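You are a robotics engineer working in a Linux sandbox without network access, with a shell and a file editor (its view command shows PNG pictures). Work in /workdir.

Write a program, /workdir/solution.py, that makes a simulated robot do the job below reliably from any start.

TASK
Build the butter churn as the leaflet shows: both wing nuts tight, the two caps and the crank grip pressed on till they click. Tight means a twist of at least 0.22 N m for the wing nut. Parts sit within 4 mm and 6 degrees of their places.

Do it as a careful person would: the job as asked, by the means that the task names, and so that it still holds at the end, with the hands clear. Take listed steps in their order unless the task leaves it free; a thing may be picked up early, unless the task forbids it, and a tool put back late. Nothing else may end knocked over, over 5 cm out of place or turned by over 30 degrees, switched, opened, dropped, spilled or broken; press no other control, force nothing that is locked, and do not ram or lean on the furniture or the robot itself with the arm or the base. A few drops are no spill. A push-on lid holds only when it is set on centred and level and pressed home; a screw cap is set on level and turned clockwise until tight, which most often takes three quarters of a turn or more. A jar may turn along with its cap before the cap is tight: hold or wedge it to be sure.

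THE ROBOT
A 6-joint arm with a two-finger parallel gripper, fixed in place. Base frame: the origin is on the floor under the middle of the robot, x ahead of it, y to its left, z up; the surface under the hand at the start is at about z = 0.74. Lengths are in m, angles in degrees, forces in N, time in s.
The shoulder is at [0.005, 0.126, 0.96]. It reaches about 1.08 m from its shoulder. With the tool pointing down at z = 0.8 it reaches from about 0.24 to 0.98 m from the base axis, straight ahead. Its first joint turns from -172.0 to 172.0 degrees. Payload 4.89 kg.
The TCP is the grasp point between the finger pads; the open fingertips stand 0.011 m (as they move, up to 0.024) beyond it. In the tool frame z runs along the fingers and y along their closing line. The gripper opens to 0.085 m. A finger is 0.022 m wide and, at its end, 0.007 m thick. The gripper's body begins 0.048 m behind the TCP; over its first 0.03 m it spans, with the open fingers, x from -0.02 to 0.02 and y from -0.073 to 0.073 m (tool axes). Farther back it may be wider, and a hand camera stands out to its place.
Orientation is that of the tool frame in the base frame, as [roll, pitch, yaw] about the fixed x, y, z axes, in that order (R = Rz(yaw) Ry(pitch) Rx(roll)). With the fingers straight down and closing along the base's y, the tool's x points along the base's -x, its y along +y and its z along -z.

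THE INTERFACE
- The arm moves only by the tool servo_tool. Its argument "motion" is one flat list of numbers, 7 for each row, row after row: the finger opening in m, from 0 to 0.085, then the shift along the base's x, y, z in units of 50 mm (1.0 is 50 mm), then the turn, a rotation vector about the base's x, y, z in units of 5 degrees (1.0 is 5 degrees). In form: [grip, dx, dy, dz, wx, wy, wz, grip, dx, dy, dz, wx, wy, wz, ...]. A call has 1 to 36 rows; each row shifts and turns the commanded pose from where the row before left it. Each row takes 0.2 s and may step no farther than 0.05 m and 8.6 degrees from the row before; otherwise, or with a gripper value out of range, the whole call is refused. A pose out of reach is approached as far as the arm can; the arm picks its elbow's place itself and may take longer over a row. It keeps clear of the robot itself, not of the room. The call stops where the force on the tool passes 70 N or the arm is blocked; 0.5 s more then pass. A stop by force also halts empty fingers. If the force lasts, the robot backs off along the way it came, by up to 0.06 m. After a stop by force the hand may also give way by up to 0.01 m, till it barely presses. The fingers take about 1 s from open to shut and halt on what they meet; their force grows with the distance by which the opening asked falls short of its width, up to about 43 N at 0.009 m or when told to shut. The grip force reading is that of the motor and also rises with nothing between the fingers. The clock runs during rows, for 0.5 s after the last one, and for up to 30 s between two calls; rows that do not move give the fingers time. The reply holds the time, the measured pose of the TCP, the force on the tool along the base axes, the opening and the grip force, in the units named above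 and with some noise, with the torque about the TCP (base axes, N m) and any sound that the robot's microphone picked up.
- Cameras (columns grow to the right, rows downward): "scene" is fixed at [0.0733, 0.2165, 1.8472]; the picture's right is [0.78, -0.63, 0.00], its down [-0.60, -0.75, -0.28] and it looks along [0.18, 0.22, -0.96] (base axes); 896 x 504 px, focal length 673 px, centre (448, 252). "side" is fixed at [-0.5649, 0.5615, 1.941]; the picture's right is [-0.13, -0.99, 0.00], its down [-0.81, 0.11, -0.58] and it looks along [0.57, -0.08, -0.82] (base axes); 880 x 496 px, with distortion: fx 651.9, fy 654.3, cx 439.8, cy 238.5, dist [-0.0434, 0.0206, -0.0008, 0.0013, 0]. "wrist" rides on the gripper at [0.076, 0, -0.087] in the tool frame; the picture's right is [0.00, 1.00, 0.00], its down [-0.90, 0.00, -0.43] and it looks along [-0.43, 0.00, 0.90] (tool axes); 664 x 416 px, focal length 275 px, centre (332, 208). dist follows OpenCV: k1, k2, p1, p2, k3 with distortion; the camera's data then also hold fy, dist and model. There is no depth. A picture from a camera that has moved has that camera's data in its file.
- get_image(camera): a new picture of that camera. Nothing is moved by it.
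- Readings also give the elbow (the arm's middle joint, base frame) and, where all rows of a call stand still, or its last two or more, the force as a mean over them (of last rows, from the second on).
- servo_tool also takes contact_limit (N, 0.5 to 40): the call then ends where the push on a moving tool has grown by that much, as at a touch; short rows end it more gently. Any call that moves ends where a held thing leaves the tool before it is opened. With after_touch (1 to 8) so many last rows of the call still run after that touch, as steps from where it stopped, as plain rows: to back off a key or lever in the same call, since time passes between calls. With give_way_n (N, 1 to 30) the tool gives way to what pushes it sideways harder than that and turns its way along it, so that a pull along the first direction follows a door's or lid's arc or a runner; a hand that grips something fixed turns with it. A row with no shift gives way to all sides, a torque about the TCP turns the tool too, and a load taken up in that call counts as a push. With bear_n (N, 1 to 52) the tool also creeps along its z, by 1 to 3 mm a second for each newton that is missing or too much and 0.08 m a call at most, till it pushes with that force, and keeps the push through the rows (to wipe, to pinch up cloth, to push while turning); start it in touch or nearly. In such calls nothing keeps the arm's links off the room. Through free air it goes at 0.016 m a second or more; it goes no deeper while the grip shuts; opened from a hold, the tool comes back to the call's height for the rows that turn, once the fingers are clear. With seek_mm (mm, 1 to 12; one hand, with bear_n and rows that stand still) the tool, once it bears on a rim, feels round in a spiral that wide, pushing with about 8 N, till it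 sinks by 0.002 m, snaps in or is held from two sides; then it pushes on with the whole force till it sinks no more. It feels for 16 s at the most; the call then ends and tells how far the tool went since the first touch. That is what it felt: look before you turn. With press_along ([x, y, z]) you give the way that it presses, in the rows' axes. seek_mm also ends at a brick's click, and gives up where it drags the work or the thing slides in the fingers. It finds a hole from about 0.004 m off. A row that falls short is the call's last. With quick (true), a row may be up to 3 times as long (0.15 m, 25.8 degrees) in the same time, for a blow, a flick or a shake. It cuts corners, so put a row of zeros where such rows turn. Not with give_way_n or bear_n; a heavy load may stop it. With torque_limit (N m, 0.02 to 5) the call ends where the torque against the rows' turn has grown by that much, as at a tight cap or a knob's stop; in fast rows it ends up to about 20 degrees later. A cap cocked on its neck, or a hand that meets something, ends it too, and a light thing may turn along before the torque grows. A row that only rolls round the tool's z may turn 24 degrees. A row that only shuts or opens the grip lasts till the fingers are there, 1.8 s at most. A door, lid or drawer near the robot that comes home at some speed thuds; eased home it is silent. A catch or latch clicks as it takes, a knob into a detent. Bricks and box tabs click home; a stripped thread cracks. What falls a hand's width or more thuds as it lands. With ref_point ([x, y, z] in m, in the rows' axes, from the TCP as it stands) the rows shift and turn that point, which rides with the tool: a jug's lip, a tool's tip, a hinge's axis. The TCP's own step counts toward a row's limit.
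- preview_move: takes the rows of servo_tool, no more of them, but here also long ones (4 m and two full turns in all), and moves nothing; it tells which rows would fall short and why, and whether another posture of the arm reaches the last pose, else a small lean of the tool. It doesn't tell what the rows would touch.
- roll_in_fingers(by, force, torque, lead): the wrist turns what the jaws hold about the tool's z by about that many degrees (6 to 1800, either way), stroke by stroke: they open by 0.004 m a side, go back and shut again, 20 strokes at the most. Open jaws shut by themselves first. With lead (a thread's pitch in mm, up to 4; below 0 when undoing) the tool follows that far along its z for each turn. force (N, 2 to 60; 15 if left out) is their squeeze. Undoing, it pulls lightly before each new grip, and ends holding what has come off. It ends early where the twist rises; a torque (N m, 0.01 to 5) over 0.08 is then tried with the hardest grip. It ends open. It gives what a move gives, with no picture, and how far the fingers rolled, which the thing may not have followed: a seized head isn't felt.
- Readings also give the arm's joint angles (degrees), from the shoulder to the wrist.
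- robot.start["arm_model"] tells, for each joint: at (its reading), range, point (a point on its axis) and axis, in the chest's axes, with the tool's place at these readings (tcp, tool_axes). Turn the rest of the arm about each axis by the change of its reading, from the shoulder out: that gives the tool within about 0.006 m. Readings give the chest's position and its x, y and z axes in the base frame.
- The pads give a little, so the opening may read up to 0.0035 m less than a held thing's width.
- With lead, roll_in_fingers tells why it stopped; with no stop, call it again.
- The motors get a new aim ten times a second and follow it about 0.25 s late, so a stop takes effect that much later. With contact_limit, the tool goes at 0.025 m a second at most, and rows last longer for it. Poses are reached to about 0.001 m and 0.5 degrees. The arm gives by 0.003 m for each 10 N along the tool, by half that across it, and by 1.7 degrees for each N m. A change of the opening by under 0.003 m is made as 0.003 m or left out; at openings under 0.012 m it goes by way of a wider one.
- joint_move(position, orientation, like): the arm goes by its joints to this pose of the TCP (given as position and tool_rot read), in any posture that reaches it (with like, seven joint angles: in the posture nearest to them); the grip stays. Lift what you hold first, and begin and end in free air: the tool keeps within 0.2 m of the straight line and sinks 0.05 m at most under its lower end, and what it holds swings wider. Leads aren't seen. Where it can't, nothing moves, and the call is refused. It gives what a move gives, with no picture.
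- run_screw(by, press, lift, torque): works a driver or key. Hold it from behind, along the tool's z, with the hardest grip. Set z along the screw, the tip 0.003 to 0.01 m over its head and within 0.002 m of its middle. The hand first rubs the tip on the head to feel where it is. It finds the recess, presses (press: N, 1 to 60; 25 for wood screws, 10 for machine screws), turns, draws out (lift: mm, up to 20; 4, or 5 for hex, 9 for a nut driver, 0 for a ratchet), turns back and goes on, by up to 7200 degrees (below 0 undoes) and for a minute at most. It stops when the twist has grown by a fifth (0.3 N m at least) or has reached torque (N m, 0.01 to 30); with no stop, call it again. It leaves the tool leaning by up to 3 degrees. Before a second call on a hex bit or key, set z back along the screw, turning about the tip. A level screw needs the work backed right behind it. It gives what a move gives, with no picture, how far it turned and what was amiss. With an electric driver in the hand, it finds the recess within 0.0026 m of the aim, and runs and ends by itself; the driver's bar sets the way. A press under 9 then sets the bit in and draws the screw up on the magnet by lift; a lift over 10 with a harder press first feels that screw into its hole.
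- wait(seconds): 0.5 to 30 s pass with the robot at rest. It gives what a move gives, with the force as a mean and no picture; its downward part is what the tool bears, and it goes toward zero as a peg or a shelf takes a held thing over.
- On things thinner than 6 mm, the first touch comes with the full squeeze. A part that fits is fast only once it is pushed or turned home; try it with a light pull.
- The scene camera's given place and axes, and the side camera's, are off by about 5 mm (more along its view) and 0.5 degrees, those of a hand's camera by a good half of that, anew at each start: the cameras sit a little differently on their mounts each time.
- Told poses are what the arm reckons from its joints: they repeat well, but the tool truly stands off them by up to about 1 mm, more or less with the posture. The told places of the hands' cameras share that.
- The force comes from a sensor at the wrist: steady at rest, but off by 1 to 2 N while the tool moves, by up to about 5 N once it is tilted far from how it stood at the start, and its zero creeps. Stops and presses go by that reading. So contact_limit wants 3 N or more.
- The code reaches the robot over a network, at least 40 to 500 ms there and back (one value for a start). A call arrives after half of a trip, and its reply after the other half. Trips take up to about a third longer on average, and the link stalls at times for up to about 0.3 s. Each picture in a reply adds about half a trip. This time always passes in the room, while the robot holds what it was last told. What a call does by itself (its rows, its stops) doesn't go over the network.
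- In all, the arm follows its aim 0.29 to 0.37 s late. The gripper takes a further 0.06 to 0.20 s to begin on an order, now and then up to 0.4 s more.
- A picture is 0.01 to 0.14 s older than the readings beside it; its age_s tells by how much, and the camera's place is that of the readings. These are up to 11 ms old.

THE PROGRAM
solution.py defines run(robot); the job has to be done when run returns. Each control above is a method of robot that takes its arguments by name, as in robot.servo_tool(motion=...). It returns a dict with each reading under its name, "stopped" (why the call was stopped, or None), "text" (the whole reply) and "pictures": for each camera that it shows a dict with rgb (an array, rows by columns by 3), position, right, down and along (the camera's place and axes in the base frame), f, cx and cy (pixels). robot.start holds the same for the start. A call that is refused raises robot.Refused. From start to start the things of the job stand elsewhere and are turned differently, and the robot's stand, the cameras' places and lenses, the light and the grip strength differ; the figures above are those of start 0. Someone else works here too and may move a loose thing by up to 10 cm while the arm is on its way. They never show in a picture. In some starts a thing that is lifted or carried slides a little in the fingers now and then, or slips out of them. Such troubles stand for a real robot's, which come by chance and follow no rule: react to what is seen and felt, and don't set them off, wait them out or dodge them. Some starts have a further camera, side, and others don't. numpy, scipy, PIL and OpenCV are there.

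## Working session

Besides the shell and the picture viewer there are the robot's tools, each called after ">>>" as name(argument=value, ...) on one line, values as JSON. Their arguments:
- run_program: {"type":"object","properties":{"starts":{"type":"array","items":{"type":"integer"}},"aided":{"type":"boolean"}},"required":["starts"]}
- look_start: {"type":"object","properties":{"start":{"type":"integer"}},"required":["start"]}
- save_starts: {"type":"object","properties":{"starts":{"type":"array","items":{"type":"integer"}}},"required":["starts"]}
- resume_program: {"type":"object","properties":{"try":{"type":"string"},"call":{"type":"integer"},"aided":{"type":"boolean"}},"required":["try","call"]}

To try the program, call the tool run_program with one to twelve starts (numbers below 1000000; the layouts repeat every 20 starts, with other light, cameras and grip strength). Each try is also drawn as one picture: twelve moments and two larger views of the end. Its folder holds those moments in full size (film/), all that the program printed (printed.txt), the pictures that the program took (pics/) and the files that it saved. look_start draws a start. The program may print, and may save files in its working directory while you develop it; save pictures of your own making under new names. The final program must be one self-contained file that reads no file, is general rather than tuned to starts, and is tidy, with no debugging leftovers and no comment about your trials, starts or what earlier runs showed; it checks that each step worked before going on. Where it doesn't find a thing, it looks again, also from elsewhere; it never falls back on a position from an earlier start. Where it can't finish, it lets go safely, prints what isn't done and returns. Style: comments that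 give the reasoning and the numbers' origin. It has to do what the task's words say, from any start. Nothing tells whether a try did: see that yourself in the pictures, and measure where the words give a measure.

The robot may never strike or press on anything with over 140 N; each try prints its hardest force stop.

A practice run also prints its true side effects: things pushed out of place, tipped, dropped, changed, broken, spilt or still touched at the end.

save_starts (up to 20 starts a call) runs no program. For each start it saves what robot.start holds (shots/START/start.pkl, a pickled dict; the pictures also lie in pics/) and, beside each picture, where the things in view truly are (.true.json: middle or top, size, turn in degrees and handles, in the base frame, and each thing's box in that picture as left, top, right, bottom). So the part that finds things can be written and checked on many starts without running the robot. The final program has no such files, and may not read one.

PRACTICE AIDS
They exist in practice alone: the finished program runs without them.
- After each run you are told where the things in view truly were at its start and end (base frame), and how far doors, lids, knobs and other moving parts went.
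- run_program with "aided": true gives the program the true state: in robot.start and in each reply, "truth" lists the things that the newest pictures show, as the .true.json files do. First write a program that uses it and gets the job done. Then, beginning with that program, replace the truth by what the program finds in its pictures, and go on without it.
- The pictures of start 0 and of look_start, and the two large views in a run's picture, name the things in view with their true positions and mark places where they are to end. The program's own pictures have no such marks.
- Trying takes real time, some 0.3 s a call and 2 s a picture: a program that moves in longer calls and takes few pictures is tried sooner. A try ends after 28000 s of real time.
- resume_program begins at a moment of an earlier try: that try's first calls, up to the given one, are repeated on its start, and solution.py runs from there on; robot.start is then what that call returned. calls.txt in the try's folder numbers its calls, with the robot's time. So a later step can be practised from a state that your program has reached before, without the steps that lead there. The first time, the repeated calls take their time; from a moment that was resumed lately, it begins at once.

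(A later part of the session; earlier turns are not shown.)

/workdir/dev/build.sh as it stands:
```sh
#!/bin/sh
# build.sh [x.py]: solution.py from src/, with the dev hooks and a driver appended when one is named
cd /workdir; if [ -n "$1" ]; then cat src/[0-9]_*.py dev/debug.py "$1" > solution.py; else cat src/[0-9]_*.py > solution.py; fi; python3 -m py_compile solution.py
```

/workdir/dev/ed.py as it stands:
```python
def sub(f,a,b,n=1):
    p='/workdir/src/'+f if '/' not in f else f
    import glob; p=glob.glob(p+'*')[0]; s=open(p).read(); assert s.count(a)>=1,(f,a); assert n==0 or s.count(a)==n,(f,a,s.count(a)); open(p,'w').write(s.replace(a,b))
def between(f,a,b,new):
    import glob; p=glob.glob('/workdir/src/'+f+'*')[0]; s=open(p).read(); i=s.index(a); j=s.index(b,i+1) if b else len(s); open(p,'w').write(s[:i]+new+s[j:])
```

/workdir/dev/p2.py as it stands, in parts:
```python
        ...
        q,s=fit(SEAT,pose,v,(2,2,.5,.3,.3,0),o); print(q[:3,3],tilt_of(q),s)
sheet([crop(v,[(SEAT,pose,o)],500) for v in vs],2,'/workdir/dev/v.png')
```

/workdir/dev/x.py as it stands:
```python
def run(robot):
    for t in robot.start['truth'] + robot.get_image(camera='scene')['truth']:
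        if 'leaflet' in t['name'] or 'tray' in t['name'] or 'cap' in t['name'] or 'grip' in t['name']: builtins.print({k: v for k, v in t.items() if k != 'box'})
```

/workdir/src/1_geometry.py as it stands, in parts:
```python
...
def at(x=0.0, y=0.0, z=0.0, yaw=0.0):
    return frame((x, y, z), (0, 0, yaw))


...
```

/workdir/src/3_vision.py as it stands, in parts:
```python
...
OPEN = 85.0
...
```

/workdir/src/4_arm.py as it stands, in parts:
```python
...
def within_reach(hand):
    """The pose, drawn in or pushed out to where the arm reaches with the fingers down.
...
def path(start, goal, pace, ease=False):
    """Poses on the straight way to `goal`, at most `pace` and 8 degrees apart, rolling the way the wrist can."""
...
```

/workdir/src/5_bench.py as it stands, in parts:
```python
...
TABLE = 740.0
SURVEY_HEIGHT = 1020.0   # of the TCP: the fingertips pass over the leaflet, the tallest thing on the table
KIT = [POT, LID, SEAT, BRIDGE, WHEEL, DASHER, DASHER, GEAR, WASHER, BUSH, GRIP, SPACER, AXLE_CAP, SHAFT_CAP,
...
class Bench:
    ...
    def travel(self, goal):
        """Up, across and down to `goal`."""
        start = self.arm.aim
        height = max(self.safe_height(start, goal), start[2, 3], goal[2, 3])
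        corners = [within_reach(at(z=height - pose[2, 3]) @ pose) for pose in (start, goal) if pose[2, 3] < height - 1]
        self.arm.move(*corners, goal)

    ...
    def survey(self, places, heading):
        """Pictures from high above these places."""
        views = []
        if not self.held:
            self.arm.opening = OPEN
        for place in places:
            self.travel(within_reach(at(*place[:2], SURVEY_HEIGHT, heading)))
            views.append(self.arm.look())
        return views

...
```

```bash
cd /workdir; python3 - <<'E'
import sys; sys.path.insert(0,'/workdir/dev')
from ed import *
sub('5_bench',"SURVEY_HEIGHT = 1020.0   # of the TCP: the fingertips pass over the leaflet, the tallest thing on the table","SURVEY_HEIGHT = 1025.0   # of the TCP: the open fingertips pass 9 over the leaflet, the tallest thing on the table")
sub('5_bench',"""        views = []
        if not self.held:
            self.arm.opening = OPEN
        for place in places:
            self.travel(within_reach(at(*place[:2], SURVEY_HEIGHT, heading)))""","""        views, height = [], SURVEY_HEIGHT
        if self.held:
            height -= self.in_hand[2, 3]
        else:
            self.arm.opening = OPEN
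        for place in places:
            self.travel(within_reach(at(*place[:2], height, heading)))""")
E
dev/build.sh dev/full.py
```

```text
(no output)
```

>>> run_program(starts=[1,2,3,7])

```text
start 1: the program ran to its end; ended at 334 s after 129 calls; force stops 0; side effects: none; picture: runs/022_start1/film.png
truly, at the start (base frame, m): churn stand middle [0.343, 0.44, 0.83], turned -44.0 degrees; rubber seat middle [0.248, 0.658, 0.754], turned -42.0 degrees; churn pot middle [0.133, 0.757, 0.796], turned -42.0 degrees; square shaft middle [0.136, 0.483, 0.83], turned -42.0 degrees; wooden dasher middle [0.084, 0.544, 0.754], turned -42.0 degrees; wooden dasher middle [0.172, 0.581, 0.754], turned -42.0 degrees; wooden spacer middle [0.41, 0.19, 0.754], turned -40.0 degrees; splash lid middle [0.023, 0.641, 0.754], turned -42.0 degrees; churn bridge middle [0.74, 0.284, 0.776], turned 59.0 degrees; flanged bush middle [0.452, 0.24, 0.75], turned -40.0 degrees; small gear middle [0.464, 0.145, 0.756], turned -40.0 degrees; thrust washer middle [0.506, 0.195, 0.754], turned -40.0 degrees; crank wheel middle [0.577, 0.07, 0.761], turned -40.0 degrees; wing nut middle [0.504, 0.294, 0.753], turned 30.0 degrees; wing nut middle [0.558, 0.262, 0.753], turned 30.0 degrees; shaft cap middle [0.559, 0.17, 0.751], turned -40.0 degrees
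truly, at the end (base frame, m): churn stand middle [0.343, 0.44, 0.83], turned -43.0 degrees; rubber seat middle [0.342, 0.446, 0.775], turned -137.0 degrees; churn pot middle [0.147, 0.688, 0.796], turned -40.0 degrees; square shaft middle [0.136, 0.483, 0.83], turned -42.0 degrees; wooden dasher middle [0.084, 0.544, 0.754], turned -42.0 degrees; wooden dasher middle [0.172, 0.581, 0.754], turned -42.0 degrees; wooden spacer middle [0.41, 0.19, 0.754], turned -40.0 degrees; splash lid middle [0.023, 0.641, 0.754], turned -42.0 degrees; churn bridge middle [0.74, 0.284, 0.776], turned 59.0 degrees; flanged bush middle [0.452, 0.24, 0.75], turned -40.0 degrees; small gear middle [0.464, 0.145, 0.756], turned -40.0 degrees; thrust washer middle [0.506, 0.195, 0.754], turned -40.0 degrees; crank wheel middle [0.577, 0.07, 0.761], turned -40.0 degrees; wing nut middle [0.504, 0.294, 0.753], turned 30.0 degrees; wing nut middle [0.558, 0.262, 0.753], turned 30.0 degrees; shaft cap middle [0.559, 0.17, 0.751], turned -40.0 degrees
The rubber seat is not seen on its seat.
The pot: it won't go onto its seat.
The pot: it won't go onto its seat.
The pot: it won't go onto its seat.
The pot: it won't go onto its seat.
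The pot: it won't go onto its seat.
Given up: it won't go onto its seat. Not built in: pot, shaft, dasher, spacer, dasher, splash lid, bridge, thrust washer, flanged bush, wing nut, wing nut, small gear, crank wheel, black cap, yellow cap, crank grip.

start 2: the program ran to its end; ended at 1443 s after 672 calls; force stops 0; side effects: none; picture: runs/022_start2/film.png
truly, at the start (base frame, m): churn stand middle [0.55, 0.506, 0.83], turned -48.0 degrees; rubber seat middle [0.426, 0.688, 0.754], turned -45.0 degrees; churn pot middle [0.315, 0.792, 0.796], turned -45.0 degrees; square shaft middle [0.306, 0.518, 0.83], turned -45.0 degrees; wooden dasher middle [0.257, 0.582, 0.754], turned -45.0 degrees; wooden dasher middle [0.346, 0.615, 0.754], turned -45.0 degrees; wooden spacer middle [0.607, 0.254, 0.754], turned -51.0 degrees; splash lid middle [0.2, 0.681, 0.754], turned -45.0 degrees; churn bridge middle [0.849, 0.371, 0.777], turned 152.0 degrees; flanged bush middle [0.657, 0.295, 0.75], turned -51.0 degrees; small gear middle [0.652, 0.2, 0.756], turned -51.0 degrees; thrust washer middle [0.702, 0.241, 0.754], turned -51.0 degrees; crank wheel middle [0.749, 0.105, 0.761], turned -51.0 degrees; wing nut middle [0.719, 0.339, 0.753], turned 19.0 degrees; wing nut middle [0.766, 0.297, 0.753], turned 19.0 degrees; shaft cap middle [0.75, 0.206, 0.751], turned -51.0 degrees
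truly, at the end (base frame, m): churn stand middle [0.55, 0.507, 0.83], turned -48.0 degrees; rubber seat middle [0.55, 0.506, 0.766], turned -104.0 degrees; churn pot middle [0.551, 0.506, 0.821], turned -118.0 degrees; square shaft middle [0.551, 0.507, 0.859], turned -138.0 degrees; wooden dasher middle [0.551, 0.507, 0.845], turned -48.0 degrees; wooden dasher middle [0.551, 0.506, 0.805], turned -48.0 degrees; wooden spacer middle [0.552, 0.506, 0.825], turned -40.0 degrees; splash lid middle [0.551, 0.506, 0.878], turned -77.0 degrees; churn bridge middle [0.532, 0.49, 0.921], turned -48.0 degrees; flanged bush middle [0.551, 0.507, 0.906], turned -39.0 degrees; small gear middle [0.551, 0.508, 0.924], turned -49.0 degrees; thrust washer middle [0.512, 0.472, 0.91], turned -23.0 degrees; crank wheel middle [0.512, 0.472, 0.929], turned 86.0 degrees; wing nut middle [0.607, 0.443, 0.917], turned 110.0 degrees; wing nut middle [0.494, 0.57, 0.917], turned 116.0 degrees; shaft cap middle [0.551, 0.508, 0.944], turned -24.0 degrees
The crank wheel: the fingers met something on their way down.
The yellow cap is not seen on its seat.
The crank grip: a move was cut short (stopped in row 3: the held thing left the tool; the commanded pose is now the measured one).
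The crank grip: the crank grip is nowhere to be seen.
The crank grip: the crank grip is nowhere to be seen.
The crank grip: the crank grip is nowhere to be seen.
The crank grip: the crank grip is nowhere to be seen.
Given up: the crank grip is nowhere to be seen. Not built in: crank grip.

start 3: the program ran to its end; ended at 404 s after 169 calls; force stops 0; side effects: none; picture: runs/022_start3/film.png
truly, at the start (base frame, m): churn stand middle [0.474, 0.486, 0.83], turned -49.0 degrees; rubber seat middle [0.397, 0.726, 0.754], turned -43.0 degrees; churn pot middle [0.254, 0.824, 0.796], turned 136.0 degrees; square shaft middle [0.281, 0.553, 0.83], turned -43.0 degrees; wooden dasher middle [0.23, 0.616, 0.754], turned -43.0 degrees; wooden dasher middle [0.319, 0.651, 0.754], turned -43.0 degrees; wooden spacer middle [0.557, 0.317, 0.754], turned -52.0 degrees; splash lid middle [0.171, 0.713, 0.754], turned -43.0 degrees; churn bridge middle [0.855, 0.362, 0.777], turned 142.0 degrees; flanged bush middle [0.609, 0.357, 0.75], turned -52.0 degrees; small gear middle [0.6, 0.262, 0.756], turned -52.0 degrees; thrust washer middle [0.652, 0.302, 0.754], turned -52.0 degrees; crank wheel middle [0.695, 0.164, 0.761], turned -52.0 degrees; wing nut middle [0.671, 0.399, 0.753], turned 18.0 degrees; wing nut middle [0.717, 0.356, 0.753], turned 18.0 degrees; shaft cap middle [0.698, 0.266, 0.751], turned -52.0 degrees
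truly, at the end (base frame, m): churn stand middle [0.474, 0.486, 0.83], turned -49.0 degrees; rubber seat middle [0.474, 0.486, 0.766], turned -118.0 degrees; churn pot middle [0.474, 0.486, 0.821], turned 62.0 degrees; square shaft middle [0.471, 0.479, 0.859], turned -137.0 degrees; wooden dasher middle [0.23, 0.616, 0.754], turned -43.0 degrees; wooden dasher middle [0.319, 0.651, 0.754], turned -44.0 degrees; wooden spacer middle [0.557, 0.317, 0.754], turned -52.0 degrees; splash lid middle [0.171, 0.713, 0.754], turned -43.0 degrees; churn bridge middle [0.855, 0.362, 0.777], turned 142.0 degrees; flanged bush middle [0.609, 0.357, 0.75], turned -52.0 degrees; small gear middle [0.6, 0.262, 0.756], turned -52.0 degrees; thrust washer middle [0.652, 0.302, 0.754], turned -52.0 degrees; crank wheel middle [0.695, 0.164, 0.761], turned -52.0 degrees; wing nut middle [0.671, 0.399, 0.753], turned 18.0 degrees; wing nut middle [0.717, 0.356, 0.753], turned 18.0 degrees; shaft cap middle [0.698, 0.266, 0.751], turned -52.0 degrees
The rubber seat is not seen on its seat.
The dasher: it won't go onto its seat.
The dasher: it won't go onto its seat.
The dasher: it won't go onto its seat.
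The dasher: it won't go onto its seat.
The dasher: it won't go onto its seat.
Given up: it won't go onto its seat. Not built in: dasher, spacer, dasher, splash lid, bridge, thrust washer, flanged bush, wing nut, wing nut, small gear, crank wheel, black cap, yellow cap, crank grip.

start 7: the program ran to its end; ended at 1104 s after 506 calls; force stops 0; side effects: none; picture: runs/022_start7/film.png
truly, at the start (base frame, m): churn stand middle [0.263, 0.489, 0.83], turned -50.0 degrees; rubber seat middle [0.188, 0.774, 0.754], turned -36.0 degrees; churn pot middle [0.062, 0.86, 0.796], turned -36.0 degrees; square shaft middle [0.096, 0.588, 0.83], turned -36.0 degrees; wooden dasher middle [0.037, 0.643, 0.754], turned -36.0 degrees; wooden dasher middle [0.12, 0.69, 0.754], turned -36.0 degrees; wooden spacer middle [0.323, 0.282, 0.754], turned -48.0 degrees; splash lid middle [-0.034, 0.732, 0.754], turned -36.0 degrees; churn bridge middle [0.577, 0.429, 0.777], turned 150.0 degrees; flanged bush middle [0.371, 0.325, 0.75], turned -48.0 degrees; small gear middle [0.369, 0.23, 0.756], turned -48.0 degrees; thrust washer middle [0.418, 0.273, 0.754], turned -48.0 degrees; crank wheel middle [0.47, 0.139, 0.761], turned -48.0 degrees; wing nut middle [0.431, 0.371, 0.753], turned 22.0 degrees; wing nut middle [0.479, 0.331, 0.753], turned 22.0 degrees; shaft cap middle [0.467, 0.24, 0.751], turned -48.0 degrees
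truly, at the end (base frame, m): churn stand middle [0.263, 0.489, 0.83], turned -50.0 degrees; churn pot middle [0.263, 0.488, 0.821], turned -126.0 degrees; square shaft middle [0.263, 0.489, 0.859], turned -143.0 degrees; wooden dasher middle [0.263, 0.488, 0.845], turned -47.0 degrees; wooden dasher middle [0.263, 0.488, 0.805], turned -58.0 degrees; wooden spacer middle [0.264, 0.488, 0.825], turned -69.0 degrees; splash lid middle [0.263, 0.488, 0.878], turned -86.0 degrees; churn bridge middle [0.244, 0.473, 0.921], turned -50.0 degrees; flanged bush middle [0.263, 0.49, 0.906], turned -54.0 degrees; small gear middle [0.264, 0.489, 0.924], turned -52.0 degrees; thrust washer middle [0.223, 0.455, 0.91], turned -38.0 degrees; crank wheel middle [0.223, 0.456, 0.929], turned 105.0 degrees; wing nut middle [0.317, 0.423, 0.917], turned -62.0 degrees; wing nut middle [0.209, 0.554, 0.917], turned 105.0 degrees; shaft cap middle [0.263, 0.489, 0.944], turned -41.0 degrees; axle cap middle [0.223, 0.456, 0.944], turned -9.0 degrees
The yellow cap is not seen on its seat.
The crank grip was not felt to go home.
The churn is built.
```

```bash
cd /workdir; for d in $(ls -d runs/* | tail -4); do echo $d; grep "^==\|^!!\|Error" $d/log.txt | cut -c1-150 | awk '/^==/{printf "%s:%s/%s ", $2,$6,$9; next}{print "\n"$0}'; echo; done
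```

```text
runs/022_start1
0:157/47.1 
!! The rubber seat is not seen on its seat.
1:212/129.8 
!! The pot: it won't go onto its seat.

!! The pot: it won't go onto its seat.

!! The pot: it won't go onto its seat.

!! The pot: it won't go onto its seat.

!! The pot: it won't go onto its seat.

!! Given up: it won't go onto its seat. Not built in: pot, shaft, dasher, spacer, dasher, splash lid, bridge, thrust washer, flanged bush, wing nut, w
end:474/334.1 
runs/022_start2
0:155/42.2 1:200/113.0 2:238/154.8 3:279/204.5 4:325/250.1 5:370/296.8 6:416/340.8 7:457/385.2 8:507/435.4 9:553/478.9 10:645/541.8 11:897/692.6 12:1167/849.6 13:1213/890.5 
!! The crank wheel: the fingers met something on their way down.
14:1291/965.4 15:1366/1026.0 
!! The yellow cap is not seen on its seat.
16:1453/1081.3 
!! The crank grip: a move was cut short (stopped in row 3: the held thing left the tool; the commanded pose is now the measured one).

!! The crank grip: the crank grip is nowhere to be seen.

!! The crank grip: the crank grip is nowhere to be seen.

!! The crank grip: the crank grip is nowhere to be seen.

!! The crank grip: the crank grip is nowhere to be seen.

!! Given up: the crank grip is nowhere to be seen. Not built in: crank grip.
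end:1788/1442.5 
runs/022_start3
0:155/45.2 
!! The rubber seat is not seen on its seat.
1:203/120.8 2:246/168.0 3:292/221.6 
!! The dasher: it won't go onto its seat.

!! The dasher: it won't go onto its seat.

!! The dasher: it won't go onto its seat.

!! The dasher: it won't go onto its seat.

!! The dasher: it won't go onto its seat.

!! Given up: it won't go onto its seat. Not built in: dasher, spacer, dasher, splash lid, bridge, thrust washer, flanged bush, wing nut, wing nut, sma
end:546/403.8 
runs/022_start7
0:154/40.2 1:197/110.1 2:234/150.3 3:269/192.1 4:315/235.9 5:354/278.0 6:417/324.1 7:456/368.5 8:506/423.0 9:546/462.6 10:626/518.7 11:882/677.2 12:1158/830.2 13:1209/872.1 14:1269/921.0 15:1366/985.2 
!! The yellow cap is not seen on its seat.
16:1460/1038.2 
!! The crank grip was not felt to go home.

!! The churn is built.
end:1585/1104.3 
```

```bash
cd /workdir && ls && wc -l src/*.py dev/*.py && ls runs | tail -8
```

```text
__pycache__
dev
pics
runs
shots
solution.py
src
start0
    66 src/1_geometry.py
   163 src/2_shapes.py
   256 src/3_vision.py
   143 src/4_arm.py
   154 src/5_bench.py
   423 src/6_job.py
    30 dev/base.py
    89 dev/debug.py
     6 dev/e0.py
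     5 dev/ed.py
     0 dev/full.py
    30 dev/lib.py
    12 dev/m1.py
    17 dev/m2.py
     8 dev/m3.py
    50 dev/m4.py
    24 dev/m5.py
    29 dev/m6.py
     9 dev/m7.py
    10 dev/m8.py
    90 dev/meas.py
    14 dev/mont.py
    29 dev/p1.py
    13 dev/p2.py
     8 dev/sheet.py
    12 dev/show.py
    24 dev/survey0.py
    14 dev/t1.py
    10 dev/t2.py
     6 dev/t3.py
    14 dev/t4.py
    18 dev/t5.py
    15 dev/t6.py
     5 dev/t7.py
     6 dev/t8.py
    26 dev/tab.py
     3 dev/x.py
  1831 total
018_start0
019_start0
020_start0
021_start0
022_start1
022_start2
022_start3
022_start7
```

```bash
cd /workdir && cat src/1_geometry.py src/2_shapes.py
```

```text
"""Builds the butter churn of the leaflet, guided by the wrist camera and the wrist's force sensor.

Every part is modelled as a stack of flat slabs. A part is found by matching the model's outline and
colour to pictures from above, and measured by fitting the model's edges to closer pictures. It is
measured again in the fingers, brought onto its seat under a force limit, and looked at once more
after the hand has let go.

Lengths are in mm, angles in degrees, forces in N. A pose is a 4 x 4 matrix. The "hand" frame is the
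tool frame turned upright: origin at the TCP, z up along the fingers, y along their closing line and
x the way the wrist camera looks (the hand's "heading").
"""
import cv2
import numpy as np
from numpy.linalg import inv, norm
from scipy.spatial.transform import Rotation


class Trouble(Exception):
    """A step did not work; the message says how."""


# ---------------------------------------------------------------------------------------- geometry

def frame(place=(0, 0, 0), turn=(0, 0, 0)):
    """The pose with this origin and this rotation vector."""
    pose = np.eye(4)
    pose[:3, :3] = Rotation.from_rotvec(turn, degrees=True).as_matrix()
    pose[:3, 3] = place
    return pose


def at(x=0.0, y=0.0, z=0.0, yaw=0.0):
    return frame((x, y, z), (0, 0, yaw))


def apply(pose, points):
    return np.asarray(points, float) @ pose[:3, :3].T + pose[:3, 3]


def turn_of(pose):
    return Rotation.from_matrix(pose[:3, :3]).as_rotvec(degrees=True)


def yaw_of(pose):
    return np.degrees(np.arctan2(pose[1, 0] - pose[0, 1], pose[0, 0] + pose[1, 1]))


def tilt_of(pose):
    return np.degrees(np.arccos(min(pose[2, 2], 1.0)))


def level(pose):
    return at(*pose[:3, 3], yaw_of(pose))


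def wrap(angle, period=360.0):
    return (angle + period / 2) % period - period / 2


def bearing(point):
    return np.degrees(np.arctan2(point[1], point[0]))


def towards(angle):
    return np.array([np.cos(np.radians(angle)), np.sin(np.radians(angle))])

# ------------------------------------------------------------------------------------------ shapes

def circle(radius, x=0.0, y=0.0):
    return np.array([x, y]) + radius * towards(np.arange(0, 360, 360 / 72)).T


def box(width, length, x=0.0, y=0.0):
    return np.array([x, y]) + np.array([[1, 1], [-1, 1], [-1, -1], [1, -1]]) * [width / 2, length / 2]


def diamond(side):
    return side / np.sqrt(2) * towards(np.arange(0, 360, 90)).T


def star(count, flank, root=()):
    """Outline of `count` teeth, one on the x axis. `flank`: (radius, width) of a tooth, root to tip."""
    tooth = [(r, -w / 2) for r, w in flank] + [(r, w / 2) for r, w in flank[::-1]] + list(root)
    tooth = np.c_[tooth, np.zeros(len(tooth))]
    return np.vstack([apply(at(yaw=360 * i / count), tooth)[:, :2] for i in range(count)])


class Slab:
    """An upright prism from `bottom` to `top`, with a counter-clockwise outline and through holes."""
    CELL = 0.25     # of the map of distances to the outline; finer than a pixel at the closest view
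    MARGIN = 12.0   # of that map round the outline

    def __init__(self, bottom, top, outline, *holes, colour=None):
        self.bottom, self.top, self.colour = bottom, top, colour
        self.loops = [outline] + [hole[::-1] for hole in holes]
        self.corner = outline.min(0) - self.MARGIN
        columns, rows = ((np.ptp(outline, axis=0) + 2 * self.MARGIN) / self.CELL).astype(int)
        solid = np.zeros((rows, columns), np.uint8)
        cv2.fillPoly(solid, [np.int32((loop - self.corner) / self.CELL * 16) for loop in self.loops], 1, shift=4)
        self.distances = self.CELL * (cv2.distanceTransform(1 - solid, cv2.DIST_L2, 5)
                                      - cv2.distanceTransform(solid, cv2.DIST_L2, 5))
        self.rim, self.tangents = (np.vstack(part) for part in zip(*map(self._sample, self.loops)))

    @staticmethod
    def _sample(loop):
        """Evenly spread points of a loop (1.2 mm apart, fewer on long loops) and its direction there."""
        sides = np.roll(loop, -1, 0) - loop
        lengths = norm(sides, axis=1)
        ends = np.cumsum(lengths)
        count = int(np.clip(ends[-1] / 1.2, 16, 200 if len(loop) < 100 else 400))
        along = (np.arange(count) + 0.5) * ends[-1] / count
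        side = np.searchsorted(ends, along)
        tangents = sides[side] / lengths[side, None]
        return loop[side] + tangents * (along - ends[side] + lengths[side])[:, None], tangents

    def distance(self, points):
        """How far points lie outside the cross-section (negative inside), at most about MARGIN."""
        cell = np.rint((points[..., :2] - self.corner) / self.CELL).astype(int)
        rows, columns = self.distances.shape
        return self.distances[np.clip(cell[..., 1], 0, rows - 1), np.clip(cell[..., 0], 0, columns - 1)]

    def edges(self, eye):
        """Points, directions and weights of the edges that face `eye`."""
        flat = np.c_[self.tangents, np.zeros(len(self.rim))]
        outward = np.c_[flat[:, 1], -flat[:, 0]]
        facing = np.sum(outward * (eye[:2] - self.rim), 1) > 0
        # Contact shadows blur a lower rim, so it counts for less.
        found = [(np.c_[self.rim, np.full(len(flat), self.top)], flat, 1.0),
                 (np.c_[self.rim, np.full(len(flat), self.bottom)][facing], flat[facing], 0.4)]
        count = min(int((self.top - self.bottom - 1) / 1.5), 40)
        heights = np.linspace(self.bottom, self.top, count + 2)[1:-1]
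        # Upright edges show where the outline turns away from the eye; on teeth they are too crowded.
        outline = self.loops[0]
        sides = np.roll(outline, -1, 0) - outline
        facing = np.sum(np.c_[sides[:, 1], -sides[:, 0]] * (eye[:2] - outline), 1) > 0
        turning = outline[facing != np.roll(facing, 1)]
        if len(turning) <= 4:
            found += [(np.c_[np.tile(xy, (count, 1)), heights], np.tile([0, 0, 1.0], (count, 1)), 1.0)
                      for xy in turning]
        return [(points, directions, np.full(len(points), weight)) for points, directions, weight in found]

    def hides(self, points, eye, slack):
        """Which points are hidden from `eye` by this slab, grown by `slack`."""
        rise = eye[2] - points[:, 2]
        enter = np.clip((self.bottom - slack - points[:, 2]) / rise, 0, 1)
        leave = np.clip((self.top + slack - points[:, 2]) / rise, 0, 1)
        hidden = np.zeros(len(points), bool)
        near = leave > enter
        if near.any():
            rays = (eye - points[near])[:, :2]
            longest = (norm(rays, axis=1) * (leave - enter)[near]).max()
            steps = np.linspace(0, 1, int(longest / np.clip(-self.distances.min(), 0.7, 3)) + 2)
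            share = enter[near, None] + (leave - enter)[near, None] * steps
            hidden[near] = self.distance(points[near, None, :2] + share[..., None] * rays[:, None]).min(1) < slack
        return hidden


class Shape:
    """A part, its origin in the middle of its underside. It looks the same after a turn by `period`."""

    def __init__(self, name, period, *slabs):
        self.name, self.period, self.slabs = name, period, slabs
        self.height = max(slab.top for slab in slabs)
        self.radius = max(norm(slab.loops[0], axis=1).max() for slab in slabs)

    def hides(self, points, eye, slack):
        return np.any([slab.hides(points, eye, slack) for slab in self.slabs], 0)

    def edges(self, eye):
        """Points, directions and weights of the edges that can be seen from `eye`."""
        points, directions, weights = (np.concatenate(part) for part in
                                       zip(*(edge for slab in self.slabs for edge in slab.edges(eye))))
        seen = ~self.hides(points, eye, -0.4)   # shrunk, or an edge would be hidden by its own slab
        return points[seen], directions[seen], weights[seen]

    def clearance(self, points):
        """How far points stay from the part, at most about Slab.MARGIN."""
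        return np.min([np.maximum(slab.distance(points), points[:, 2] - slab.top) for slab in self.slabs], 0)


# Sizes as measured with the wrist camera; colours (RGB) as it sees the top faces in neutral light.
GREEN, WOOD, BRASS, CREAM = (70, 97, 78), (178, 152, 110), (180, 150, 72), (208, 210, 187)
RED, BLACK, STEEL, YELLOW, BROWN = (163, 65, 55), (49, 50, 49), (160, 165, 162), (198, 165, 60), (104, 73, 53)
ROUND = 0.0          # the period of a part that looks the same at any turn
POST_X = 85.0        # the stand's posts, and the bridge's end holes, from the middle
AXLE_Y = -52.5       # the crank wheel's axle on the bridge
CRANK_Y = -25.9      # the crank pin on the wheel

STAND = Shape("stand", 180,
              Slab(0, 23.3, box(228.7, 154.4), colour=GREEN),
              Slab(24, 36, circle(55.5), circle(52.5)),
              *(Slab(bottom, top, circle(radius, x)) for x in (-POST_X, POST_X)
                for bottom, top, radius in ((24, 152.5, 6.8), (152.5, 156, 14.7), (156, 179.5, 3.9))))
SEAT = Shape("rubber seat", ROUND, Slab(0, 5, circle(50.1), circle(35.7), colour=BLACK))
POT = Shape("pot", ROUND,
            Slab(19, 105, circle(58), circle(56.9)), Slab(0, 8, circle(49.7)),
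            Slab(8, 17.3, circle(9), circle(3.8), colour=(175, 170, 150)))
SHAFT = Shape("shaft", 90,
              Slab(0, 18, circle(3.5)), Slab(18, 21.2, circle(8.55), colour=(185, 190, 187)),
              Slab(21.2, 164, diamond(8)), Slab(164, 170.7, circle(3.9)), Slab(170.7, 173, circle(2.3)))
DASHER = Shape("dasher", 180,
               Slab(0, 11.5, star(6, [(11.7, 5.3), (35.5, 5.3)]), circle(8), colour=WOOD),
               Slab(0, 20, circle(12), diamond(8), colour=WOOD))
SPACER = Shape("spacer", ROUND, Slab(0, 20, circle(10.85), circle(5.8), colour=(97, 77, 64)))
LID = Shape("splash lid", ROUND,
            Slab(6, 9, circle(60), circle(8), colour=CREAM),
            Slab(0, 21.3, circle(13.4), circle(6.9)))
BRIDGE = Shape("bridge", 360,
               Slab(0, 12, np.array([[101.75, 15.85], [-101.75, 15.85], [-101.75, -15.85], [-14.9, -15.85],
                                     [-14.9, -66.4], [14.9, -66.4], [14.9, -15.85], [101.75, -15.85]]),
                    circle(8.73), circle(4.5, POST_X), circle(4.5, -POST_X), colour=GREEN),
               Slab(12, 40, circle(4.9, 0, AXLE_Y)), Slab(40, 50, circle(3.9, 0, AXLE_Y)))
WASHER = Shape("thrust washer", ROUND, Slab(0, 4, circle(13), circle(5.2), colour=CREAM))
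BUSH = Shape("flanged bush", ROUND,
             Slab(0, 8, circle(7.9), circle(5.9)), Slab(8, 12, circle(11.65), circle(5.9), colour=BRASS))
NUT = Shape("wing nut", 180,
            Slab(0, 11, circle(8.2), circle(3.9), colour=STEEL),
            Slab(4, 17.6, box(9, 3.6, 11.8)), Slab(4, 17.6, box(9, 3.6, -11.8)))
GEAR = Shape("small gear", 90,
             Slab(0, 12, star(12, [(11.7, 4.3), (14.4, 3.7), (17.2, 1.6)]), circle(7), colour=BRASS),
             Slab(12, 23.6, circle(9.7), diamond(8.13), colour=BRASS))
WHEEL = Shape("crank wheel", 360,
              Slab(0, 12, star(30, [(34.1, 4.1), (36, 4.0), (39.6, 1.9)]), circle(7), colour=RED),
              Slab(12, 23.7, circle(12.45), circle(4.95), colour=RED),
              Slab(12, 34.3, circle(3.6, 0, CRANK_Y)))
AXLE_CAP = Shape("black cap", ROUND, Slab(0, 12.7, circle(10.8), colour=BLACK), Slab(12.7, 15, circle(8.9), colour=BLACK))
SHAFT_CAP = Shape("yellow cap", ROUND, Slab(0, 12.7, circle(8.45), colour=YELLOW), Slab(12.7, 15, circle(6.5), colour=YELLOW))
GRIP = Shape("crank grip", ROUND, Slab(0, 40, circle(9.3), colour=BROWN), Slab(40, 42.3, circle(7.4), colour=BROWN))
```

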